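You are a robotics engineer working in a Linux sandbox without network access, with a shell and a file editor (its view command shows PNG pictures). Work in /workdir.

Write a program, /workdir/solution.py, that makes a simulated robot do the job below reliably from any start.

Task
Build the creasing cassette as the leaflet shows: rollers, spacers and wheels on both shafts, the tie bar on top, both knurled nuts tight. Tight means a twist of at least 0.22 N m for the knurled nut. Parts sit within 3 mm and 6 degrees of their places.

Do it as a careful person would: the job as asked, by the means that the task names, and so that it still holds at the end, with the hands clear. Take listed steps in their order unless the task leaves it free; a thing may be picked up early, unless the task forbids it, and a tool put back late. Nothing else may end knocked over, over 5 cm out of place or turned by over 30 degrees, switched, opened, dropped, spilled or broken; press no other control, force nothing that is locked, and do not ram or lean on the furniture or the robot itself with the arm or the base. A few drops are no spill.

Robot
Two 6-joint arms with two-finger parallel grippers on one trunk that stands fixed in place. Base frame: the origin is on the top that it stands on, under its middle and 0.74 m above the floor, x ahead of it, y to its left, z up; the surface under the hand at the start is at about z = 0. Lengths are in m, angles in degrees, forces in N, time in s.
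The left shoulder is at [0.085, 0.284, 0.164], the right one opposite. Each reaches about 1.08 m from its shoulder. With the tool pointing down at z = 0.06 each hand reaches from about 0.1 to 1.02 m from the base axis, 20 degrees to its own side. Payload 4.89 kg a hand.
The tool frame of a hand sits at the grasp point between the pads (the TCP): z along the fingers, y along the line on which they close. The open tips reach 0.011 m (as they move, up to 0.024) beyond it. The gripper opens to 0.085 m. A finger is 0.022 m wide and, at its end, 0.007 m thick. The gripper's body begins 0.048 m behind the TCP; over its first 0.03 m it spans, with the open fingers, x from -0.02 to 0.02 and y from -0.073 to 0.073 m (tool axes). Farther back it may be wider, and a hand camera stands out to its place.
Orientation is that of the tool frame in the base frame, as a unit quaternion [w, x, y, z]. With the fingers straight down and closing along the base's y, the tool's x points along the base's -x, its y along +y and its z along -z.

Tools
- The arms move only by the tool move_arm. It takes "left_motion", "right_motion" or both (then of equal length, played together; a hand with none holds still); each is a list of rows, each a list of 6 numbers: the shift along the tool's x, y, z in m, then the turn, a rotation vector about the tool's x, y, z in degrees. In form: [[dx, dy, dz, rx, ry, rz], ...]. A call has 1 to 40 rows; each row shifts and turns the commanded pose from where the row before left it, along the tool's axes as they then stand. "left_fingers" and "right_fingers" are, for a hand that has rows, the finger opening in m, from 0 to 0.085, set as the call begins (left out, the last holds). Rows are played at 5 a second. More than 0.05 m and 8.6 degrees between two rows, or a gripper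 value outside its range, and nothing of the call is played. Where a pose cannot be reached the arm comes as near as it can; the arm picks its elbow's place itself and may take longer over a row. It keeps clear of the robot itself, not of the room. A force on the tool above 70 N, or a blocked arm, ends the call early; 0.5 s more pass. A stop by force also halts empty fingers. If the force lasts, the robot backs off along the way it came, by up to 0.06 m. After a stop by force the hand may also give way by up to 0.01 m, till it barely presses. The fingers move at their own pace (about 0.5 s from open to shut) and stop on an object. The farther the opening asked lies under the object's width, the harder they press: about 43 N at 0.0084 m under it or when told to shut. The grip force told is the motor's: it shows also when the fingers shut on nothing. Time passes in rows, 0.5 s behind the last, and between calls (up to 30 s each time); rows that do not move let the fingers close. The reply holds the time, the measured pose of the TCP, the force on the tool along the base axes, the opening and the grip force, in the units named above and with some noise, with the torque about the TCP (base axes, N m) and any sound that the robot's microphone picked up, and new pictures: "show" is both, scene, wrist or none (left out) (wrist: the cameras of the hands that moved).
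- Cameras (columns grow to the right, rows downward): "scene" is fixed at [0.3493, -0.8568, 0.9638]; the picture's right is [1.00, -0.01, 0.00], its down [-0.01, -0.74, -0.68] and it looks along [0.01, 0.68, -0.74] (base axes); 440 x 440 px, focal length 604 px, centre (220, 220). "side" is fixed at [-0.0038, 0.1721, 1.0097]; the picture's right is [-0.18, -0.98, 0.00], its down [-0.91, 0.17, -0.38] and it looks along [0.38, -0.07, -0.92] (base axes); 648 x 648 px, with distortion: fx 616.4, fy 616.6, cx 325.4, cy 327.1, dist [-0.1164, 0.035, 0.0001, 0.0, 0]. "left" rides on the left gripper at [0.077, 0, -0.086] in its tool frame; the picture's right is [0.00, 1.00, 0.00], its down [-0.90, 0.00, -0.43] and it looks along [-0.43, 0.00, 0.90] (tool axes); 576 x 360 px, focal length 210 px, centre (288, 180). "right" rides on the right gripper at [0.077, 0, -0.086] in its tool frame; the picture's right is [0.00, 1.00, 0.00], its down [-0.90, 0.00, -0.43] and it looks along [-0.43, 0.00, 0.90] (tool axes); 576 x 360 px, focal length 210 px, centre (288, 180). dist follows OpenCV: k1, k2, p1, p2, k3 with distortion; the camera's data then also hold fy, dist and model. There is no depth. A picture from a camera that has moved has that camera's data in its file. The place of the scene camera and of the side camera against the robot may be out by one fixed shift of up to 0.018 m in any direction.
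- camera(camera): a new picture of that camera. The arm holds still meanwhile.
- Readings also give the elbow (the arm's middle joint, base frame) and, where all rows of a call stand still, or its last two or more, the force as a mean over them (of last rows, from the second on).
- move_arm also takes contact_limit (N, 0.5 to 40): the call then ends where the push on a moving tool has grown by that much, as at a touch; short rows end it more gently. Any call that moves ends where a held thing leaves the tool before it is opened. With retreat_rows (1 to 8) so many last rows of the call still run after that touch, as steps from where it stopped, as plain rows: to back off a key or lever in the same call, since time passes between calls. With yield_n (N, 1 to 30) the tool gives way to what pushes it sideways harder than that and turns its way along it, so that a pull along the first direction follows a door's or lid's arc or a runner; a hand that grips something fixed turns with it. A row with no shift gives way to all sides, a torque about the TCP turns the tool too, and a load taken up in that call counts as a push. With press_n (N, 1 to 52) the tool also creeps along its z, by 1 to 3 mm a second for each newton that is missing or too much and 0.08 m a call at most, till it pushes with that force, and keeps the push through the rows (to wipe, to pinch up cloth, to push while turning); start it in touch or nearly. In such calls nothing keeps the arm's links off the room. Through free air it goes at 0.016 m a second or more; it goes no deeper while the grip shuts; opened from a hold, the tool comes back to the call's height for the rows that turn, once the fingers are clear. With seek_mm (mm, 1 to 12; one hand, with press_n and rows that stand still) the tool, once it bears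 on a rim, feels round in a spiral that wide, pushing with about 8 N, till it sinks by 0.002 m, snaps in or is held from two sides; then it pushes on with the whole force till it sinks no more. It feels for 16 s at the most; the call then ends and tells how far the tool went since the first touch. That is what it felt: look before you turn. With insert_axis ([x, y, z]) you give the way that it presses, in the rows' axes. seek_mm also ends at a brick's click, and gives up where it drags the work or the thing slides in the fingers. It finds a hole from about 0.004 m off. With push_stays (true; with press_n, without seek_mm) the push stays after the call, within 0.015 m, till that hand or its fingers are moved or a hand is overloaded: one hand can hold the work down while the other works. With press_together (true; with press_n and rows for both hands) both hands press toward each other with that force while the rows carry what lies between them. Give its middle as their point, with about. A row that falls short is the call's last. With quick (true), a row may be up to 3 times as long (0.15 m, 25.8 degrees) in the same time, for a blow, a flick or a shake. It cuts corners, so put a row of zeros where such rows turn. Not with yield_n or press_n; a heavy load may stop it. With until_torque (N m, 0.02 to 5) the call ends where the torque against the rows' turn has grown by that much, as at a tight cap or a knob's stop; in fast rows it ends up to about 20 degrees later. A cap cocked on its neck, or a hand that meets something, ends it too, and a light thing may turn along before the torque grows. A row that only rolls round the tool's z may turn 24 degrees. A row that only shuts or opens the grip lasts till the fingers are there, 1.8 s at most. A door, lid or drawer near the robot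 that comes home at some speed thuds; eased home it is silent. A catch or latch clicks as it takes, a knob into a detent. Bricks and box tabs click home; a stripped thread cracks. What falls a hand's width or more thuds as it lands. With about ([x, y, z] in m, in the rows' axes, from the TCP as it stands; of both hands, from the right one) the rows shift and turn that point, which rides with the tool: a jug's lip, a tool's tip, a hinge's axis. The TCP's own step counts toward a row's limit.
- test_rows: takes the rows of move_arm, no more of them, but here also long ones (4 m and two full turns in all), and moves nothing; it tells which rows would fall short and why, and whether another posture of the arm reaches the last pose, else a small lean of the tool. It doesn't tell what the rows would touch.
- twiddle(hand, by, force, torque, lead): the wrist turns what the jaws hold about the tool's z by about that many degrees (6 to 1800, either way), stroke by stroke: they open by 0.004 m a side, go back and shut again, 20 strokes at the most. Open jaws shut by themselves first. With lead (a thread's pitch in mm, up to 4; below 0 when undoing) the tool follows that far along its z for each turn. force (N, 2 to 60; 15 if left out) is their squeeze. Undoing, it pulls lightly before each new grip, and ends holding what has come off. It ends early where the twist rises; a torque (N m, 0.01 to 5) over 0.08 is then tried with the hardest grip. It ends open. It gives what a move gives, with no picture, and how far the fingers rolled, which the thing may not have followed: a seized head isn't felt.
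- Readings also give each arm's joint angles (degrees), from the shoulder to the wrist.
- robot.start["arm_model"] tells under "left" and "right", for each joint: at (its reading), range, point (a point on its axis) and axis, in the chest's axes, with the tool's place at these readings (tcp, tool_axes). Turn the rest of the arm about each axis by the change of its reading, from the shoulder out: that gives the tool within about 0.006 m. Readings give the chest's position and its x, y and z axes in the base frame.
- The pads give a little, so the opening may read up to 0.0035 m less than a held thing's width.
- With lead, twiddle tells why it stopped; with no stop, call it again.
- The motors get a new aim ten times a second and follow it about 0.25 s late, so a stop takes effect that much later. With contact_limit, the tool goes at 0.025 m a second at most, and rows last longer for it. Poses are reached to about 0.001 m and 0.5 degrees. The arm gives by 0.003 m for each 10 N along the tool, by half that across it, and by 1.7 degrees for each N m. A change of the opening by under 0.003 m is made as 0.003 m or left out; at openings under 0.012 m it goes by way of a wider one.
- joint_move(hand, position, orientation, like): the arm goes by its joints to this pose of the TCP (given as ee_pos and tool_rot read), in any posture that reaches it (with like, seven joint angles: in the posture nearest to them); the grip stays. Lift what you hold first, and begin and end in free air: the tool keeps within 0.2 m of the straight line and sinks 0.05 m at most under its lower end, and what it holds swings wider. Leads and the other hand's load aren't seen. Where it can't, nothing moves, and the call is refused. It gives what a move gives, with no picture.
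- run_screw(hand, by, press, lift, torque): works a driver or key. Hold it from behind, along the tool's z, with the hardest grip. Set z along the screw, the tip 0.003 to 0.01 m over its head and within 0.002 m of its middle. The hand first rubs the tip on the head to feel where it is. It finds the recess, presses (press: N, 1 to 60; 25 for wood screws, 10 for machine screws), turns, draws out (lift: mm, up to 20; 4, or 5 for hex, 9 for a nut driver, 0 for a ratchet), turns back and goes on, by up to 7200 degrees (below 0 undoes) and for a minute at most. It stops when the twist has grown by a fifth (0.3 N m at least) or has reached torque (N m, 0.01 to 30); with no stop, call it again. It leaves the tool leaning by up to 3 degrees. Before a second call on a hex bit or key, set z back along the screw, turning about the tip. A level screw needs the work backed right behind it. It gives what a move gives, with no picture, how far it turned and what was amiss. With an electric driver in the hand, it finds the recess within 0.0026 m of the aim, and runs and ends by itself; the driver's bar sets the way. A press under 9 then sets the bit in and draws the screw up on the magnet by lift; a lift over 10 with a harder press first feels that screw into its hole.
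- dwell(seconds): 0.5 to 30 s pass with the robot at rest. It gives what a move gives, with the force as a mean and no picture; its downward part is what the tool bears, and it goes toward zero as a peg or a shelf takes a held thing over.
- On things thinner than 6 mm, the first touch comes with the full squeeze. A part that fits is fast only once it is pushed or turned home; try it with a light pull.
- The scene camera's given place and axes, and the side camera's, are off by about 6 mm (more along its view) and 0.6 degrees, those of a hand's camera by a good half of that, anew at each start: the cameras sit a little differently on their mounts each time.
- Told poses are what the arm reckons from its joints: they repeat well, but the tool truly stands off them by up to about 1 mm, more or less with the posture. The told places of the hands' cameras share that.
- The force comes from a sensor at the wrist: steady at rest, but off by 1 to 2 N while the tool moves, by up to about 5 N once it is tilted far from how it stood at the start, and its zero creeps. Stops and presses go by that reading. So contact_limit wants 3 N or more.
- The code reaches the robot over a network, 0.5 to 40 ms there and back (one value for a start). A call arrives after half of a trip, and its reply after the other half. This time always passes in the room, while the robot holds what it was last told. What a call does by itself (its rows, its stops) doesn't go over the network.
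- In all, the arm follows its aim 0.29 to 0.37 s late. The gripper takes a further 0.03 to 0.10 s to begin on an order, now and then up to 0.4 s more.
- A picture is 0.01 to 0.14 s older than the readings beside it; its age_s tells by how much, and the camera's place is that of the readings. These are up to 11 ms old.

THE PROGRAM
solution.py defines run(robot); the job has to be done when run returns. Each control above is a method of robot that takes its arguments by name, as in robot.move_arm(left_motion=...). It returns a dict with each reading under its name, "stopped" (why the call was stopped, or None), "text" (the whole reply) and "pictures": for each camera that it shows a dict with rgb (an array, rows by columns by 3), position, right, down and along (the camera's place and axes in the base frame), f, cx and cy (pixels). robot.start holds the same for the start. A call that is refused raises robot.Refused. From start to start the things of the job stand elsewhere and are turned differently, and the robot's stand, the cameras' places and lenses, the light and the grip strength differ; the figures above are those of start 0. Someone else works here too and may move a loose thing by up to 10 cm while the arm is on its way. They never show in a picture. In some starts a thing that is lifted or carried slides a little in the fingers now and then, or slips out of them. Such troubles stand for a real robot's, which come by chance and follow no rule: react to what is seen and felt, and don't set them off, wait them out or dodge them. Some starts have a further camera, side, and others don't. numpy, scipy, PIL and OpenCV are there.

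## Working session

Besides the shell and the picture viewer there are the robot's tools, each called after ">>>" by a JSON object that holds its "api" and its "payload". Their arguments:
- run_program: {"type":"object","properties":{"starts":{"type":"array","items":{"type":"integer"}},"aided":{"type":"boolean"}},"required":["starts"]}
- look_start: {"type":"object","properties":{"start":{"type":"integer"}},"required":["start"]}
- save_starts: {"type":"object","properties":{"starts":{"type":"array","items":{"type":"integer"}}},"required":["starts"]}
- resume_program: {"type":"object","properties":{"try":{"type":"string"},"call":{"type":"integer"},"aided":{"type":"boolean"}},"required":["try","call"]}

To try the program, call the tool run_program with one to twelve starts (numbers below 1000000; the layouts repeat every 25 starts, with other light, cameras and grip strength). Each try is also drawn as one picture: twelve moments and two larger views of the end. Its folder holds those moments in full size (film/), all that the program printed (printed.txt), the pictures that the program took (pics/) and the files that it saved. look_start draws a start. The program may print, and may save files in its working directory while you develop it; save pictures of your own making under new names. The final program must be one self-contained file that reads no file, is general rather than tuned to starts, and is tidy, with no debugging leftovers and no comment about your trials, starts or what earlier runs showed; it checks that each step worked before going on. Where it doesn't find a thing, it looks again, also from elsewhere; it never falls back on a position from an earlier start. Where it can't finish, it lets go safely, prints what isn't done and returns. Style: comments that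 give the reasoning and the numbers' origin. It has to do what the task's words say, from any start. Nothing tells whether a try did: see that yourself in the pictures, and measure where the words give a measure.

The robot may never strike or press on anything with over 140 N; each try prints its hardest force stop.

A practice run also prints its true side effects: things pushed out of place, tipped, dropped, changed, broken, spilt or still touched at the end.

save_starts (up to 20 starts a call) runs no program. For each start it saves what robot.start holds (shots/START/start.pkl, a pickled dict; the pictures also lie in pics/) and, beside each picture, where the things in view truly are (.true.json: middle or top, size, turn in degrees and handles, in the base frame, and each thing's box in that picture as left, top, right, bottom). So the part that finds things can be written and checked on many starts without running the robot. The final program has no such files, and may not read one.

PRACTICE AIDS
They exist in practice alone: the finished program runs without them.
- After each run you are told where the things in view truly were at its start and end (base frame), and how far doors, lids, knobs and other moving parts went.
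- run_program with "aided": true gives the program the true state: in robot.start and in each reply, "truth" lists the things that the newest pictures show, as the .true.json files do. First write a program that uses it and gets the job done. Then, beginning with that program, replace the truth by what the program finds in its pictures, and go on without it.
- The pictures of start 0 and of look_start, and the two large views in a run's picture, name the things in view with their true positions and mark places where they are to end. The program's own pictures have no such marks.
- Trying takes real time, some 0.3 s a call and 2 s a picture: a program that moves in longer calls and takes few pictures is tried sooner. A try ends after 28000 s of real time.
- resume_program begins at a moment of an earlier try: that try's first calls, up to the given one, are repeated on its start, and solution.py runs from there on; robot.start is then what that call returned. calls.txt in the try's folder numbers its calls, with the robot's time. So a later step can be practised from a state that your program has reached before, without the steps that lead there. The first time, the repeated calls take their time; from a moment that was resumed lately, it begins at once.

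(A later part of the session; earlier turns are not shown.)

>>> {"api": "run_program", "payload": {"starts": [3,4,7,11,12,13], "aided": true}}

```text
start 3: the program ran to its end; ended at 1495 s after 652 calls; force stops 0; side effects: cassette bridge was dropped, not set down; cassette b1 was dropped, not set down; cassette nut was dropped, not set down; picture: runs/025_start3/film.png
truly, at the start (base frame, m): rubber pull roller middle [0.085, -0.148, 0.009], turned -18.0 degrees; long spacer middle [0.259, 0.082, 0.013], turned 82.0 degrees; ribbed creasing wheel middle [0.411, -0.34, 0.008], turned -166.0 degrees; short spacer middle [0.483, -0.29, 0.007], turned 86.0 degrees; grooved creasing wheel middle [0.216, 0.268, 0.008], turned 103.0 degrees; rubber pull roller middle [0.586, 0.33, 0.009], turned 162.0 degrees; rubber pull roller middle [0.298, -0.144, 0.009], turned -78.0 degrees; long spacer middle [0.457, 0.096, 0.013], turned 151.0 degrees; grooved creasing wheel middle [0.211, -0.075, 0.008], turned -147.0 degrees; short spacer middle [0.346, 0.463, 0.007], turned 5.0 degrees; ribbed creasing wheel middle [0.228, 0.147, 0.008], turned -10.0 degrees; rubber pull roller middle [0.265, 0.416, 0.009], turned -137.0 degrees; tie bar middle [0.373, 0.277, 0.005], turned -46.0 degrees; knurled nut middle [0.364, -0.105, 0.008], turned -172.0 degrees; knurled nut middle [0.121, -0.311, 0.008], turned -95.0 degrees; leaflet middle [0.605, 0.05, 0.133], turned -86.0 degrees
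truly, at the end (base frame, m): rubber pull roller middle [0.375, 0.118, 0.025], turned -16.0 degrees; long spacer middle [0.375, 0.119, 0.047], turned 110.0 degrees; ribbed creasing wheel middle [0.375, 0.061, 0.098], turned -159.0 degrees; short spacer middle [0.375, 0.119, 0.083], turned 162.0 degrees; grooved creasing wheel middle [0.375, 0.119, 0.098], turned 58.0 degrees; rubber pull roller middle [0.375, 0.119, 0.115], turned 42.0 degrees; rubber pull roller middle [0.375, 0.061, 0.025], turned 175.0 degrees; long spacer middle [0.375, 0.061, 0.047], turned -118.0 degrees; grooved creasing wheel middle [0.375, 0.061, 0.068], turned -117.0 degrees; short spacer middle [0.375, 0.062, 0.083], turned -137.0 degrees; ribbed creasing wheel middle [0.375, 0.118, 0.068], turned -39.0 degrees; rubber pull roller middle [0.375, 0.061, 0.115], turned 133.0 degrees; tie bar middle [0.376, 0.089, 0.13], turned -90.0 degrees; knurled nut middle [0.375, 0.118, 0.143], turned 156.0 degrees; knurled nut middle [0.375, 0.061, 0.143], turned -113.0 degrees; wax tin middle [0.49, -0.43, 0.028], turned -89.0 degrees
calls 652 pics 133 real 1303

start 4: the program ran to its end; ended at 777 s after 424 calls; force stops 0; side effects: cassette a3 on the floor; cassette b6 was dropped, not set down; cassette a4 was dropped, not set down; cassette a6 was dropped, not set down; picture: runs/025_start4/film.png
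truly, at the start (base frame, m): rubber pull roller middle [0.236, -0.25, 0.009], turned 2.0 degrees; long spacer middle [0.285, 0.154, 0.013], turned -2.0 degrees; ribbed creasing wheel middle [0.534, -0.289, 0.008], turned -91.0 degrees; short spacer middle [0.273, 0.007, 0.007], turned -158.0 degrees; grooved creasing wheel middle [0.465, 0.179, 0.008], turned -111.0 degrees; rubber pull roller middle [0.407, 0.333, 0.009], turned 54.0 degrees; rubber pull roller middle [0.473, 0.048, 0.009], turned 6.0 degrees; long spacer middle [0.083, -0.205, 0.013], turned -3.0 degrees; grooved creasing wheel middle [0.239, -0.169, 0.008], turned -95.0 degrees; short spacer middle [0.113, 0.094, 0.007], turned 83.0 degrees; ribbed creasing wheel middle [0.154, 0.283, 0.008], turned 80.0 degrees; rubber pull roller middle [0.309, 0.332, 0.009], turned 159.0 degrees; tie bar middle [0.21, 0.079, 0.005], turned -18.0 degrees; knurled nut middle [0.343, -0.141, 0.008], turned 89.0 degrees; knurled nut middle [0.295, -0.054, 0.008], turned 67.0 degrees; leaflet middle [0.628, 0.078, 0.133], turned -91.0 degrees
truly, at the end (base frame, m): rubber pull roller middle [0.236, -0.25, 0.009], turned 2.0 degrees; long spacer middle [0.375, 0.119, 0.047], turned -73.0 degrees; short spacer middle [0.39, 0.085, 0.083], turned -173.0 degrees; grooved creasing wheel middle [0.465, 0.179, 0.008], turned -111.0 degrees; rubber pull roller middle [0.375, 0.119, 0.025], turned 43.0 degrees; rubber pull roller middle [0.375, 0.062, 0.025], turned -47.0 degrees; long spacer middle [0.375, 0.061, 0.047], turned -6.0 degrees; grooved creasing wheel middle [0.375, 0.061, 0.068], turned -70.0 degrees; short spacer middle [0.375, 0.119, 0.083], turned 75.0 degrees; ribbed creasing wheel middle [0.375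, 0.118, 0.068], turned 18.0 degrees; rubber pull roller middle [0.174, 0.242, 0.027], turned 91.0 degrees; tie bar middle [0.21, 0.079, 0.005], turned -18.0 degrees; knurled nut middle [0.343, -0.141, 0.008], turned 89.0 degrees; knurled nut middle [0.295, -0.054, 0.008], turned 67.0 degrees; grease tin middle [0.351, -0.432, 0.028], turned -98.0 degrees; wax tin middle [0.49, -0.43, 0.028], turned -89.0 degrees
Stopped, as no short spacer can be found within reach. Not done: short spacer on the right shaft, grooved creasing wheel on the left shaft, ribbed creasing wheel on the right shaft, rubber pull roller on the left shaft, rubber pull roller on the right shaft, tie bar on top, left nut on, right nut on, left nut tight, right nut tight
calls 424 pics 92 real 715

start 7: the program ran to its end; ended at 566 s after 323 calls; force stops 0; side effects: none; picture: runs/025_start7/film.png
truly, at the start (base frame, m): rubber pull roller middle [0.257, -0.214, 0.009], turned 131.0 degrees; long spacer middle [0.426, 0.486, 0.013], turned 157.0 degrees; ribbed creasing wheel middle [0.164, -0.14, 0.008], turned 1.0 degrees; short spacer middle [0.501, -0.169, 0.007], turned 154.0 degrees; grooved creasing wheel middle [0.46, 0.378, 0.008], turned -8.0 degrees; rubber pull roller middle [0.241, 0.093, 0.009], turned 92.0 degrees; rubber pull roller middle [0.434, -0.286, 0.009], turned 59.0 degrees; long spacer middle [0.466, 0.218, 0.013], turned -62.0 degrees; grooved creasing wheel middle [0.418, -0.123, 0.008], turned -31.0 degrees; short spacer middle [0.331, 0.311, 0.007], turned 31.0 degrees; ribbed creasing wheel middle [0.343, 0.436, 0.008], turned 85.0 degrees; rubber pull roller middle [0.214, 0.342, 0.009], turned -125.0 degrees; tie bar middle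 [0.165, 0.19, 0.005], turned 162.0 degrees; knurled nut middle [0.188, -0.076, 0.008], turned -130.0 degrees; knurled nut middle [0.302, -0.105, 0.008], turned 57.0 degrees; leaflet middle [0.624, 0.09, 0.133], turned -90.0 degrees
truly, at the end (base frame, m): rubber pull roller middle [0.257, -0.214, 0.009], turned 131.0 degrees; long spacer middle [0.35, 0.289, 0.015], turned 174.0 degrees; ribbed creasing wheel middle [0.164, -0.14, 0.008], turned 1.0 degrees; short spacer middle [0.501, -0.168, 0.007], turned 152.0 degrees; grooved creasing wheel middle [0.46, 0.378, 0.008], turned -8.0 degrees; rubber pull roller middle [0.375, 0.061, 0.025], turned 61.0 degrees; rubber pull roller middle [0.375, 0.118, 0.025], turned 165.0 degrees; long spacer middle [0.375, 0.118, 0.047], turned -91.0 degrees; grooved creasing wheel middle [0.418, -0.123, 0.008], turned -31.0 degrees; short spacer middle [0.328, 0.315, 0.007], turned 34.0 degrees; ribbed creasing wheel middle [0.343, 0.436, 0.008], turned 85.0 degrees; rubber pull roller middle [0.214, 0.342, 0.009], turned -125.0 degrees; tie bar middle [0.165, 0.19, 0.005], turned 162.0 degrees; knurled nut middle [0.188, -0.076, 0.008], turned -130.0 degrees; knurled nut middle [0.302, -0.105, 0.008], turned 57.0 degrees; grease tin middle [0.35, -0.43, 0.028], turned -100.0 degrees
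Stopped, as no long spacer can be found within reach. Not done: long spacer on the right shaft, ribbed creasing wheel on the left shaft, grooved creasing wheel on the right shaft, short spacer on the left shaft, short spacer on the right shaft, grooved creasing wheel on the left shaft, ribbed creasing wheel on the right shaft, rubber pull roller on the left shaft, rubber pull roller on the right shaft, tie bar on top, left nut on, right nut on, left nut tight, right nut tight
calls 323 pics 86 real 504

start 11: the program ran to its end; ended at 1476 s after 622 calls; force stops 0; side effects: cassette a5 was dropped, not set down; cassette nut was dropped, not set down; cassette a1 was dropped, not set down; cassette b1 was dropped, not set down; picture: runs/025_start11/film.png
truly, at the start (base frame, m): rubber pull roller middle [0.401, -0.048, 0.009], turned 91.0 degrees; long spacer middle [0.266, 0.288, 0.013], turned 2.0 degrees; ribbed creasing wheel middle [0.448, -0.161, 0.008], turned 10.0 degrees; short spacer middle [0.219, -0.235, 0.007], turned 17.0 degrees; grooved creasing wheel middle [0.173, 0.152, 0.008], turned -86.0 degrees; rubber pull roller middle [0.462, 0.451, 0.009], turned -32.0 degrees; rubber pull roller middle [0.206, 0.049, 0.009], turned 69.0 degrees; long spacer middle [0.462, 0.177, 0.013], turned 81.0 degrees; grooved creasing wheel middle [0.262, -0.349, 0.008], turned 86.0 degrees; short spacer middle [0.22, 0.384, 0.007], turned 42.0 degrees; ribbed creasing wheel middle [0.338, 0.249, 0.008], turned -43.0 degrees; rubber pull roller middle [0.3, 0.383, 0.009], turned 98.0 degrees; tie bar middle [0.018, 0.253, 0.005], turned 60.0 degrees; knurled nut middle [0.398, -0.3, 0.008], turned 6.0 degrees; knurled nut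 middle [0.493, 0.014, 0.008], turned -158.0 degrees; chalk tub middle [0.63, 0.57, 0.038], turned -79.0 degrees
truly, at the end (base frame, m): rubber pull roller middle [0.375, 0.119, 0.115], turned 157.0 degrees; long spacer middle [0.375, 0.061, 0.047], turned -15.0 degrees; ribbed creasing wheel middle [0.375, 0.119, 0.068], turned 68.0 degrees; short spacer middle [0.375, 0.119, 0.083], turned 61.0 degrees; grooved creasing wheel middle [0.375, 0.061, 0.068], turned -117.0 degrees; rubber pull roller middle [0.375, 0.118, 0.025], turned -123.0 degrees; rubber pull roller middle [0.375, 0.061, 0.025], turned -170.0 degrees; long spacer middle [0.375, 0.118, 0.047], turned 112.0 degrees; grooved creasing wheel middle [0.375, 0.119, 0.098], turned -125.0 degrees; short spacer middle [0.375, 0.061, 0.083], turned -35.0 degrees; ribbed creasing wheel middle [0.375, 0.062, 0.098], turned -105.0 degrees; rubber pull roller middle [0.375, 0.062, 0.115], turned 22.0 degrees; tie bar middle [0.376, 0.091, 0.13], turned 90.0 degrees; knurled nut middle [0.375, 0.118, 0.143], turned 35.0 degrees; knurled nut middle [0.375, 0.061, 0.143], turned -93.0 degrees; wax tin middle [0.49, -0.43, 0.028], turned -89.0 degrees
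calls 622 pics 114 real 1297

start 12: the program ran to its end; ended at 1434 s after 717 calls; force stops 0; side effects: cassette b6 on the floor; picture: runs/025_start12/film.png
truly, at the start (base frame, m): rubber pull roller middle [0.387, -0.204, 0.009], turned 99.0 degrees; long spacer middle [0.425, 0.3, 0.013], turned -1.0 degrees; ribbed creasing wheel middle [0.329, -0.066, 0.008], turned -137.0 degrees; short spacer middle [0.464, 0.15, 0.007], turned -49.0 degrees; grooved creasing wheel middle [0.235, 0.444, 0.008], turned 158.0 degrees; rubber pull roller middle [0.184, 0.298, 0.009], turned 140.0 degrees; rubber pull roller middle [0.154, 0.063, 0.009], turned 129.0 degrees; long spacer middle [0.453, 0.229, 0.013], turned 121.0 degrees; grooved creasing wheel middle [0.18, -0.203, 0.008], turned 129.0 degrees; short spacer middle [0.467, 0.356, 0.007], turned 84.0 degrees; ribbed creasing wheel middle [0.276, 0.107, 0.008], turned 174.0 degrees; rubber pull roller middle [0.227, 0.203, 0.009], turned 86.0 degrees; tie bar middle [0.344, 0.279, 0.005], turned 50.0 degrees; knurled nut middle [0.476, 0.076, 0.008], turned 163.0 degrees; knurled nut middle [0.364, -0.326, 0.008], turned -42.0 degrees; leaflet middle [0.625, 0.113, 0.133], turned -89.0 degrees
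truly, at the end (base frame, m): rubber pull roller middle [0.375, 0.118, 0.025], turned 163.0 degrees; long spacer middle [0.375, 0.119, 0.047], turned -74.0 degrees; ribbed creasing wheel middle [0.375, 0.119, 0.068], turned -106.0 degrees; short spacer middle [0.375, 0.061, 0.083], turned 43.0 degrees; grooved creasing wheel middle [0.375, 0.119, 0.098], turned 44.0 degrees; rubber pull roller middle [0.375, 0.118, 0.115], turned 95.0 degrees; rubber pull roller middle [0.375, 0.061, 0.025], turned 111.0 degrees; long spacer middle [0.375, 0.061, 0.047], turned 170.0 degrees; grooved creasing wheel middle [0.375, 0.061, 0.068], turned -104.0 degrees; short spacer middle [0.375, 0.118, 0.083], turned 24.0 degrees; ribbed creasing wheel middle [0.375, 0.061, 0.098], turned -108.0 degrees; rubber pull roller middle [0.663, 0.511, -0.713], turned -7.0 degrees; tie bar middle [0.344, 0.279, 0.005], turned 50.0 degrees; knurled nut middle [0.476, 0.076, 0.008], turned 163.0 degrees; knurled nut middle [0.368, -0.323, 0.008], turned -18.0 degrees; grease tin middle [0.35, -0.43, 0.028], turned -100.0 degrees
Stopped, as no rubber pull roller can be found within reach. Not done: rubber pull roller on the right shaft, tie bar on top, left nut on, right nut on, left nut tight, right nut tight
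calls 717 pics 172 real 1388

start 13: the program ran to its end; ended at 579 s after 328 calls; force stops 0; side effects: none; picture: runs/025_start13/film.png
truly, at the start (base frame, m): rubber pull roller middle [0.38, -0.061, 0.009], turned -90.0 degrees; long spacer middle [0.257, 0.255, 0.013], turned 65.0 degrees; ribbed creasing wheel middle [0.414, -0.282, 0.008], turned 97.0 degrees; short spacer middle [0.262, -0.223, 0.007], turned 12.0 degrees; grooved creasing wheel middle [0.404, 0.351, 0.008], turned 7.0 degrees; rubber pull roller middle [0.285, 0.136, 0.009], turned 9.0 degrees; rubber pull roller middle [0.269, 0.026, 0.009], turned 143.0 degrees; long spacer middle [0.515, -0.196, 0.013], turned -83.0 degrees; grooved creasing wheel middle [0.267, -0.076, 0.008], turned -82.0 degrees; short spacer middle [0.334, 0.228, 0.007], turned 135.0 degrees; ribbed creasing wheel middle [0.153, 0.019, 0.008], turned 88.0 degrees; rubber pull roller middle [0.574, 0.342, 0.009], turned -167.0 degrees; tie bar middle [0.423, 0.256, 0.005], turned -37.0 degrees; knurled nut middle [0.197, 0.166, 0.008], turned -113.0 degrees; knurled nut middle [0.467, 0.066, 0.008], turned 3.0 degrees; leaflet middle [0.627, 0.069, 0.133], turned -90.0 degrees
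truly, at the end (base frame, m): rubber pull roller middle [0.375, 0.061, 0.025], turned -45.0 degrees; long spacer middle [0.375, 0.061, 0.047], turned 11.0 degrees; ribbed creasing wheel middle [0.414, -0.282, 0.008], turned 97.0 degrees; short spacer middle [0.338, 0.088, 0.021], turned 25.0 degrees; grooved creasing wheel middle [0.404, 0.351, 0.008], turned 7.0 degrees; rubber pull roller middle [0.375, 0.118, 0.025], turned -50.0 degrees; rubber pull roller middle [0.349, 0.44, 0.009], turned -178.0 degrees; long spacer middle [0.375, 0.119, 0.047], turned -12.0 degrees; grooved creasing wheel middle [0.375, 0.061, 0.068], turned -48.0 degrees; short spacer middle [0.375, 0.119, 0.083], turned 75.0 degrees; ribbed creasing wheel middle [0.375, 0.118, 0.068], turned 44.0 degrees; rubber pull roller middle [0.574, 0.342, 0.009], turned -167.0 degrees; tie bar middle [0.423, 0.256, 0.005], turned -37.0 degrees; knurled nut middle [0.197, 0.166, 0.008], turned -113.0 degrees; knurled nut middle [0.467, 0.066, 0.008], turned 3.0 degrees; grease tin middle [0.35, -0.43, 0.028], turned -100.0 degrees
Stopped, as no short spacer can be found within reach. Not done: short spacer on the right shaft, grooved creasing wheel on the left shaft, ribbed creasing wheel on the right shaft, rubber pull roller on the left shaft, rubber pull roller on the right shaft, tie bar on top, left nut on, right nut on, left nut tight, right nut tight
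calls 328 pics 75 real 514
```

```bash
cd /workdir
for s in 3 11 7 13; do echo "== $s"; grep "INJECT\|add_stray\|## Try\|lean [1-9]" runs/025_start$s/trace.txt | grep -v "injected drop" | sed 's/   >> //; s/; the commanded.*//; s/creasing wheel//; s/rubber pull //; s/along 0 //' | cut -c1-150; done
```

```text
== 3
INJECT part roller [0.2108 0.1464]
add_stray 0 roller 2 views 5s rubber pull roller [0.1524 0.139  0.009 ] lean 0
INJECT free long spacer [0.4072 0.2297]
add_stray 1 long spacer 4 views 1s False
add_stray 2 long spacer 5 views 2s False
add_stray 3 long spacer 10 views 1s False
add_stray 4 long spacer 15 views 1s False
add_stray 5 long spacer 20 views 1s False
add_stray 6 long spacer 25 views 2s long spacer [0.3768 0.2043 0.0137] lean 88
plan left long spacer [0.3768 0.2043 0.0137] lean 88 turn -180 tilt -25 level_at 63 clear 0.0044
INJECT free ribbed  [ 0.3972 -0.3446]
add_stray 7 ribbed  4 views 2s ribbed creasing wheel [ 0.2525 -0.3772  0.008 ] lean 0
INJECT shaft short spacer [0.3765 0.0621]
add_stray 8 short spacer 6 views 3s short spacer [0.3743 0.0622 0.0822] lean 2
INJECT part ribbed  [ 0.3617 -0.0294]
add_stray 9 ribbed  6 views 4s ribbed creasing wheel [ 0.3616 -0.0294  0.0111] lean 7
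plan right ribbed  [ 0.3616 -0.0294  0.0111] lean 7 turn -180 tilt 0 level_at 7 clear 0.0268
INJECT free tie bar [0.4049 0.2698]
add_stray 10 tie bar 4 views 1s False
INJECT free knurled nut [ 0.3082 -0.2429]
add_stray 11 knurled nut 6 views 5s knurled nut [ 0.1772 -0.361   0.0062] lean 16
plan right knurled nut [ 0.1772 -0.361   0.0062] lean 16 turn 135 tilt 35 level_at 51 clear 0.0304
## Trying again: stopped in row 13 (right hand): the held thing left the tool
add_stray 12 knurled nut 6 views 4s knurled nut [ 0.1882 -0.1775  0.0075] lean 0
== 11
INJECT plate roller [0.363  0.0077]
add_stray 0 roller 5 views 23s rubber pull roller [ 0.3231 -0.0022  0.0169] lean 18
plan right roller [ 0.3231 -0.0022  0.0169] lean 18 turn -165 tilt -15 level_at 3 clear 0.0232
INJECT shaft long spacer [0.3722 0.1195]
add_stray 1 long spacer 6 views 2s long spacer [0.3752 0.1177 0.0469] lean 1
INJECT part long spacer [0.3221 0.2652]
add_stray 2 long spacer 6 views 1s False
add_stray 3 long spacer 7 views 1s long spacer [0.3752 0.122  0.0625] lean 16
plan left long spacer [0.3752 0.122  0.0625] lean 16 turn 150 tilt 45 level_at 61 clear 0.0060
## Trying again: the long spacer wasn't caught by the jaws
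add_stray 4 long spacer 6 views 1s long spacer [0.3593 0.3601 0.0147] lean 88
plan left long spacer [0.3593 0.3601 0.0147] lean 88 turn -180 tilt -25 level_at 63 clear 0.0064
INJECT free grooved  [0.3825 0.4007]
add_stray 5 grooved  4 views 14s grooved creasing wheel [0.3852 0.3998 0.008 ] lean 0
INJECT plate roller [0.4069 0.1159]
add_stray 6 roller 3 views 13s rubber pull roller [0.5062 0.1114 0.0149] lean 14
plan left roller [0.5062 0.1114 0.0149] lean 14 turn -30 tilt 15 level_at 2 clear 0.0160
INJECT free knurled nut [ 0.3359 -0.1684]
add_stray 7 knurled nut 6 views 4s knurled nut [ 0.2343 -0.2764  0.0075] lean 0
== 7
INJECT part roller [ 0.4896 -0.1719]
add_stray 0 roller 3 views 6s rubber pull roller [ 0.4818 -0.1731  0.0209] lean 26
plan right roller [ 0.4818 -0.1731  0.0209] lean 26 turn 165 tilt 0 level_at 26 clear 0.0336
## Trying again: the long spacer isn't where it was
add_stray 1 long spacer 2 views 1s long spacer [0.4994 0.4346 0.013 ] lean 0
INJECT shaft long spacer [0.3757 0.1192]
add_stray 2 long spacer 6 views 2s long spacer [0.5005 0.4524 0.0111] lean 67
plan left long spacer [0.5005 0.4524 0.0111] lean 67 turn -180 tilt -15 level_at 51 clear 0.0104
## Trying again: stopped in row 13 (left hand): the held thing left the tool
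add_stray 3 long spacer 3 views 1s long spacer [0.3746 0.1172 0.0475] lean 3
## Trying again: the long spacer isn't where it was
add_stray 4 long spacer 2 views 1s False
add_stray 5 long spacer 2 views 1s False
add_stray 6 long spacer 7 views 1s False
add_stray 7 long spacer 12 views 2s False
add_stray 8 long spacer 17 views 2s False
add_stray 9 long spacer 22 views 2s False
add_stray 10 long spacer 5 views 0s False
add_stray 11 long spacer 10 views 2s False
add_stray 12 long spacer 15 views 1s False
add_stray 13 long spacer 20 views 2s False
== 13
INJECT part roller [0.3246 0.2347]
add_stray 0 roller 6 views 13s rubber pull roller [0.3136 0.2295 0.021 ] lean 30
plan left roller [0.3136 0.2295 0.021 ] lean 30 turn -15 tilt 0 level_at 29 clear 0.0296
INJECT shaft ribbed  [0.3755 0.1196]
add_stray 1 ribbed  6 views 3s ribbed creasing wheel [0.3751 0.1178 0.068 ] lean 1
INJECT plate short spacer [0.3398 0.0886]
add_stray 2 short spacer 3 views 1s short spacer [0.3385 0.0881 0.0212] lean 1
```

```bash
cd /workdir; cat w/src/a_head.py w/src/b_vision.py
```

```text
"""Build the creasing cassette.

Each hand surveys the bench with its own camera and calibrates that camera from
the same pictures. The parts are then taken one by one in the leaflet's order,
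looked at again just before the grip and in the fingers, and felt onto their
shaft. The tie bar follows, and both nuts are run down and tightened.

Lengths are in m, angles in degrees, forces in N. A tool orientation is given as
yaw (0: the jaws close along the base's y, the camera is on the robot's side)
and tilt (the hand leans away from its camera, about the closing axis).
"""
from collections import Counter
from dataclasses import dataclass
from itertools import product

import cv2
import numpy as np
from scipy import ndimage
from scipy.optimize import least_squares
from scipy.spatial.transform import Rotation

# ---------------------------------------------------------------- the kit


@dataclass(frozen=True)
class Kind:
    """A sort of part. Its own frame lies in the middle of its underside."""
    name: str
    colour: str
    width: float        # what the jaws close on
    height: float
    circles: tuple      # (x, radius) of the round edges on its top face
    box: tuple = ()     # length and width of an oblong top face
    foot: float = 0.003  # how far the fingertips stay above its underside


# Sizes as measured with the hand cameras and the jaws. Edges are rounded, so
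# the circles that a camera sees are a little smaller than the widths.
BORE = (0, 0.0084)
SPACING = 0.056  # between the two shafts
ROLLER = Kind("rubber pull roller", "grey", 0.053, 0.018, ((0, 0.0169), BORE))
RIBBED = Kind("ribbed creasing wheel", "red", 0.056, 0.016, ((0, 0.0233), BORE))
GROOVED = Kind("grooved creasing wheel", "grey", 0.053, 0.016, ((0, 0.0263), BORE))
LONG = Kind("long spacer", "blue", 0.030, 0.026, ((0, 0.0148), BORE), foot=0.008)
SHORT = Kind("short spacer", "yellow", 0.030, 0.014, ((0, 0.0148), BORE))
NUT = Kind("knurled nut", "grey", 0.0285, 0.015, ((0, 0.0137), (0, 0.0042)), foot=0.0045)
BAR = Kind("tie bar", "yellow", 0.030, 0.010,
           ((-SPACING / 2, 0.0047), (SPACING / 2, 0.0047)), (0.0995, 0.0295), foot=0.002)
PLATE = Kind("base plate", "green", 0.080, 0.016,
             ((-SPACING / 2, 0.015), (SPACING / 2, 0.015)), (0.1485, 0.0785))
ROUND_KINDS = (ROLLER, RIBBED, GROOVED, LONG, SHORT, NUT)

# Steps 2 to 7 of the leaflet, as (left shaft, right shaft) seen from the
# labelled front of the plate, which faces the robot as the leaflet does.
LAYERS = ((ROLLER, ROLLER), (LONG, LONG), (RIBBED, GROOVED),
          (SHORT, SHORT), (GROOVED, RIBBED), (ROLLER, ROLLER))
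SIDES = {"left": SPACING / 2, "right": -SPACING / 2}  # the shafts' offsets along the plate
KIT = Counter([*sum(LAYERS, ()), BAR, NUT, NUT])

# Heights over the bench, found by touch: the collars that carry the stacks,
# the shafts' shoulders that carry the tie bar, and the tips of the M8 studs.
COLLAR_Z, SHOULDER_Z, TIP_Z = 0.016, 0.1245, 0.1495
NUT_Z = SHOULDER_Z + BAR.height
PITCH = 0.0015
# Twists in N m. A nut runs down with under 0.05, and the task asks for 0.22. The
# pads slip on the knurl at 0.3 with a grip of 20 N, and at 0.6 with one of 43 N.
SEATED, TIGHT, AMPLE = 0.15, 0.26, 0.5

# ---------------------------------------------------------------- seeing

# The part of the base frame that is mapped, in cells of CELL.
BENCH_X, BENCH_Y, CELL = (-0.10, 0.76), (-0.54, 0.72), 0.002
GRID = np.stack(np.meshgrid(np.arange(*BENCH_X, CELL), np.arange(*BENCH_Y, CELL), [0.0],
                            indexing="ij"), -1)[:, :, 0]

# Hues as (log red/green, log blue/yellow) relative to the bench top in the same
# picture, which takes out the light, the shadows and the camera's colour cast.
# Black, steel and white all count as grey.
HUES = {"bench": (0, 0), "grey": (-0.13, 0.33), "blue": (-0.65, 1.0), "red": (0.7, -0.2),
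        "yellow": (0.04, -0.36), "green": (-0.38, 0.33)}
# The share of a part's outline that lies on edges of the picture. A part in plain
# view gives 0.8 to 1, a half hidden one less, printed labels up to 0.75.
FOUND, CLEAR = 0.55, 0.75
UNKNOWN_Z = 0.08  # the height of the tallest jar
UP = np.array([0.0, 0.0, 1.0])


def turn_z(degrees):
    return Rotation.from_euler("z", degrees, degrees=True).as_matrix()


def circle(x, radius, z):
    """Points and tangents of a level circle, about 2 mm apart."""
    a = np.linspace(0, 2 * np.pi, int(radius * 2500) + 10, endpoint=False)
    return (np.column_stack([x + radius * np.cos(a), radius * np.sin(a), z + 0 * a]),
            np.column_stack([-np.sin(a), np.cos(a), 0 * a]))


def outline(kind):
    """Points and tangents of the edges on a part's top face, in its own frame."""
    pieces = [circle(x, radius, kind.height) for x, radius in kind.circles]
    if kind.box:
        corners = np.array([(1, 1), (-1, 1), (-1, -1), (1, -1), (1, 1)]) * kind.box / 2
        for a, b in zip(corners, corners[1:]):
            length = np.linalg.norm(b - a)
            s = np.linspace(0.08, 0.92, int(length / 0.004))[:, None]
            pieces.append((np.hstack([a + s * (b - a), kind.height + 0 * s]),
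                           np.tile([*(b - a) / length, 0], (len(s), 1))))
    return tuple(np.vstack(column) for column in zip(*pieces))


@dataclass
class Place:
    """Where a part is: the origin and the axes of its frame."""
    origin: np.ndarray
    axes: np.ndarray

    def moved(self, step):
        """Shifted and turned (rotation vector, radians) in its own axes."""
        return Place(self.origin + self.axes @ step[:3],
                     self.axes @ Rotation.from_rotvec(step[3:]).as_matrix())

    def carry(self, points):
        return self.origin + np.asarray(points) @ self.axes.T

    @property
    def yaw(self):
        return np.degrees(np.arctan2(-self.axes[0, 1], self.axes[1, 1]))


def lying_at(xy, yaw=0.0, z=0.0):
    return Place(np.array([xy[0], xy[1], z]), turn_z(yaw))


def contour(kind, place, view):
    """The edges that a part shows in a view, however it lies: those of its nearer
    face and, if it is round and seen askance, its flanks and half its farther rim."""
    eye = (view.camera.origin - place.origin) @ place.axes
    near = kind.height * (eye[2] > kind.height / 2)
    points, tangents = outline(kind)
    pieces = [(points * (1, 1, 0) + near * UP, tangents)]
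    if not kind.box and np.hypot(*eye[:2]) > abs(eye[2]):
        rim, along = circle(0, kind.width / 2, kind.height - near)
        front = rim[:, :2] @ eye[:2] > 0
        flank = np.cross(UP, eye) * kind.width / 2 / np.hypot(*eye[:2])
        heights = np.arange(0.002, kind.height - 0.001, 0.002)[:, None] * UP
        pieces += [(rim[front], along[front])]
        pieces += [(heights + side * flank, UP + 0 * heights) for side in (-1, 1)]
    return tuple(np.vstack(column) for column in zip(*pieces))


def fit(place, free, sights):
    """Lay a part's edges on those of the pictures by changing the free ones of its
    six coordinates. The sights are (view, points, tangents). Gives the place and,
    for each sight, the share of the points that fit."""
    basis = np.eye(6)[list(free)]
    for reach in (2.5, 2.0, 1.5):
        pixels, normal, weight = map(np.concatenate, zip(*(
            view.edges_near(place.carry(points), tangents @ place.axes.T, reach)
            for view, points, tangents in sights)))

        def misses(trial):
            uv = np.vstack([view.project(trial.carry(points)) for view, points, _ in sights])
            return np.sum((uv - pixels) * normal, axis=1)

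        for _ in range(3):
            miss = misses(place)
            slopes = np.column_stack([(misses(place.moved(1e-5 * e)) - miss) / 1e-5
                                      for e in basis])
            weighted = slopes.T * weight / (1 + (4 * miss / reach) ** 2)
            step = np.linalg.solve(weighted @ slopes + np.eye(len(basis)), -weighted @ miss)
            place = place.moved(step @ basis)
    ends = np.cumsum([len(points) for _, points, _ in sights])[:-1]
    # From near by, rounded edges and blur count for more than the pixels do.
    return place, [float(np.mean(w * (np.abs(miss) < max(0.7, 0.0008 / view.pixel_size(place)))))
                   for (view, *_), w, miss in zip(sights, np.split(weight, ends),
                                                  np.split(misses(place), ends))]


class View:
    """One picture of a hand camera, with its geometry and its colours sorted."""

    def __init__(self, picture, mount):
        self.picture = picture
        # The slight blur takes the grain out and keeps the edges.
        self.image = cv2.GaussianBlur(picture["rgb"].astype(np.float32), (0, 0), 0.7)
        self.centre = np.array([picture["cx"], picture["cy"]]) - 0.5
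        self.mount(mount)
        logs = np.log(self.image + 6)
        hue = np.dstack([logs[..., 0] - logs[..., 1], logs[..., 2] - logs[..., :2].mean(2)])
        # In front of the leaflet most of what is in sight is bare bench. The
        # near-black fingers are left out by their brightness.
        uv = self.project(GRID[50:300:3, 60:-60:3].reshape(-1, 3))
        uv = uv[self.inside(uv)]
        light = self.sample(uv).mean(1)
        uv = uv[light > 0.5 * np.percentile(light, 75)]
        self.hue = hue - np.median(self.sample(uv, hue), axis=0)
        self.labels = np.argmin([np.square(self.hue - h).sum(2) for h in HUES.values()], axis=0)
        dark = self.image.mean(2) < 0.3 * np.median(self.sample(uv).mean(1))
        self.labels[dark & (self.labels == 0)] = list(HUES).index("grey")

    def mount(self, error):
        """Place the camera: where it is told to be, moved by its mount's error."""
        axes = np.column_stack([self.picture[key] for key in ("right", "down", "along")])
        self.camera = Place(np.array(self.picture["position"]), axes).moved(error)

    def project(self, points):
        local = (points - self.camera.origin) @ self.camera.axes
        return self.centre + self.picture["f"] * local[..., :2] / np.maximum(local[..., 2:], 1e-3)

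    def on_level(self, pixel, z):
        ray = self.camera.axes @ [*(pixel - self.centre) / self.picture["f"], 1]
        return self.camera.origin + ray * (z - self.camera.origin[2]) / ray[2]

    def pixel_size(self, place):
        return np.linalg.norm(place.origin - self.camera.origin) / self.picture["f"]

    def inside(self, uv):
        return np.all((uv > 1) & (uv < np.array(self.image.shape[1::-1]) - 2), axis=-1)

    def above_fingers(self, uv):
        """The open fingers reach up to 0.16 focal lengths under the picture's middle."""
        return self.inside(uv) & (uv[..., 1] < self.centre[1] + 0.15 * self.picture["f"])

    def sample(self, uv, image=None):
        """Values of the picture (or of a map of its size) at pixels, 0 outside."""
        image = self.image if image is None else image
        maps = uv.astype(np.float32).reshape(-1, uv.shape[-2], 2)
        values = cv2.remap(image, maps[..., 0], maps[..., 1], cv2.INTER_LINEAR)
        return values.reshape(uv.shape[:-1] + image.shape[2:])

    def mask(self, colour):
        return (self.labels == list(HUES).index(colour)).astype(np.float32)

    def from_above(self, colour, z):
        """Where this colour lies, as a map of the bench on the level z."""
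        return self.sample(self.project(GRID + z * UP), self.mask(colour))

    def normals(self, points, tangents):
        uv = self.project(points)
        along = self.project(points + 1e-4 * tangents) - uv
        along /= np.linalg.norm(along, axis=-1, keepdims=True) + 1e-12
        return uv, along[..., ::-1] * (1, -1)

    def edges_near(self, points, tangents, reach):
        """For each point of an outline the edge across it within reach pixels:
        its pixel, its normal, and a weight that is 1 for a clear edge."""
        uv, normal = self.normals(points, tangents)
        steps = np.arange(-reach - 1, reach + 1.01, 0.5)
        profile = self.sample(uv[:, None] + steps[:, None] * normal[:, None])
        slope = np.linalg.norm(profile[:, 2:] - profile[:, :-2], axis=2)
        before, at, after = slope[:, :-2], slope[:, 1:-1], slope[:, 2:]
        steps = steps[2:-2]
        peaks = at * (at >= before) * (at >= after) * np.exp(-0.5 * (steps / reach) ** 2)
        best = np.arange(len(uv)), peaks.argmax(1)
        bend = np.minimum(before[best] - 2 * at[best] + after[best], -1e-6)
        offset = steps[best[1]] + 0.25 * np.clip((before[best] - after[best]) / bend, -1, 1)
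        # Grain alone gives slopes of up to about 2 grey levels a pixel.
        weight = np.clip((peaks[best] - 1.5) / 5, 0, 1) * self.inside(uv)
        return uv + offset[:, None] * normal, normal, weight

    def contrast(self, points, tangents, shifts, step=0.7):
        """For each shift of an outline how much contrast lies across it, from 0 to 1.
        It is taken between the pixels one step to either side."""
        _, normal = self.normals(points, tangents)
        uv = self.project(points + shifts[:, None])
        across = self.sample(uv + step * normal) - self.sample(uv - step * normal)
        across = np.linalg.norm(across, axis=2) * self.inside(uv)
        return np.mean(across / (across + 20), axis=1)

    def best_shift(self, kind, place, shifts):
        """The place, shifted by that one of the shifts (in its own axes) which
        lays the part's outline on the most contrast."""
        points, tangents = outline(kind)
        best = np.argmax(self.contrast(place.carry(points), tangents @ place.axes.T,
                                       shifts @ place.axes.T))
        return place.moved(np.r_[shifts[best], 0, 0, 0])

    def fit(self, kind, place, free):
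        """The place of a part's top face, and the share of its outline that fits."""
        place, (share,) = fit(place, free, [(self, *outline(kind))])
        return place, share

    def locate(self, kind, place, span):
        """Find a part up to span away from where it is expected, in its own plane."""
        line = np.linspace(-span, span, 2 * int(span / self.pixel_size(place)) + 3)
        shifts = np.stack(np.meshgrid(line, line, [0.0]), -1).reshape(-1, 3)
        free = (0, 1, 5) if kind.box else (0, 1)
        return self.fit(kind, self.best_shift(kind, place, shifts), free)

    def has_colours(self, kind, place):
        """Whether the top face of a round part at this place is coloured as it should be."""
        def ring(radius, image=None):
            uv = self.project(place.carry(circle(0, radius, kind.height)[0]))
            return np.median(self.sample(uv, image), axis=0)

        hue = ring((kind.circles[0][1] + kind.circles[1][1]) / 2, self.hue)
        # Glare bleaches brass toward the hue of the bench, which is thus no rival.
        nearest = min(list(HUES)[1:], key=lambda name: np.linalg.norm(hue - HUES[name]))
        if kind in (ROLLER, GROOVED):  # both are grey, but a roller's tyre is black
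            tyre = ring(0.0215).mean() < 0.72 * ring(0.0125).mean()
            return nearest == "grey" and tyre == (kind is ROLLER)
        return nearest == kind.colour

    def bare(self, points):
        """Which of these points have the bare bench behind them in the picture."""
        return self.sample(self.project(points), self.mask("bench")) > 0.5

    def stands_alone(self, kind, place):
        """Whether there is mostly bare bench round this place, as there is round
        a loose part but not round a print on the leaflet or a collar of the plate."""
        radius = np.hypot(*kind.box) / 2 if kind.box else kind.width / 2
        around = place.carry(circle(0, radius + 0.009, kind.height / 2)[0])
        return self.bare(around).sum() > 0.5 * self.inside(self.project(around)).sum()

    def round_guesses(self, kind):
        """Spots where a disc of the part's size and colour stands out."""
        radius = kind.width / 2
        half = int((radius + 0.012) / CELL)
        r = np.hypot(*np.mgrid[-half:half + 1, -half:half + 1]) * CELL
        face = (r > kind.circles[1][1] + 0.001) & (r < radius - 0.001)
        around = (r > radius + 0.004) & (r < radius + 0.012)
        match = cv2.filter2D(self.from_above(kind.colour, kind.height), -1,
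                             face / face.sum() - around / around.sum())
        peaks = (match > 0.3) & (match == cv2.dilate(match, np.ones((15, 15), np.uint8)))
        spots, count = ndimage.label(peaks)
        return [lying_at(GRID[spots == n][0]) for n in range(1, count + 1)]

    def oblong_guesses(self, kind):
        """Patches of the part's colour with about its length and width."""
        mask = (self.from_above(kind.colour, kind.height) > 0.5).astype(np.uint8)
        if kind is PLATE:  # close the gaps where the shafts cross it
            mask = cv2.morphologyEx(mask, cv2.MORPH_CLOSE, np.ones((15, 15), np.uint8))
            mask = cv2.morphologyEx(mask, cv2.MORPH_OPEN, np.ones((17, 17), np.uint8))
        guesses = []
        for contour in cv2.findContours(mask, cv2.RETR_EXTERNAL, cv2.CHAIN_APPROX_NONE)[0]:
            (column, row), size, angle = cv2.minAreaRect(contour)
            if np.all(np.abs(np.sort(size)[::-1] * CELL - kind.box) < 0.025):
                yaw = 90 - angle if size[0] > size[1] else -angle
                guesses.append(lying_at(GRID[0, 0, :2] + CELL * np.array([row, column]), yaw))
        return guesses

    def detect(self):
        """All loose parts that lie flat on the bench, as (kind, place, share that fits)."""
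        found = []
        for kind in (*ROUND_KINDS, BAR):
            for guess in self.oblong_guesses(kind) if kind.box else self.round_guesses(kind):
                place, share = self.locate(kind, guess, 0.010)
                if (share > FOUND and self.stands_alone(kind, place)
                        and (kind.box or self.has_colours(kind, place))):
                    found.append((kind, place, share))
        kept = []
        for item in sorted(found, key=lambda item: -item[2]):
            if all(np.linalg.norm(item[1].origin - other[1].origin) > 0.02 for other in kept):
                kept.append(item)
        return kept
```

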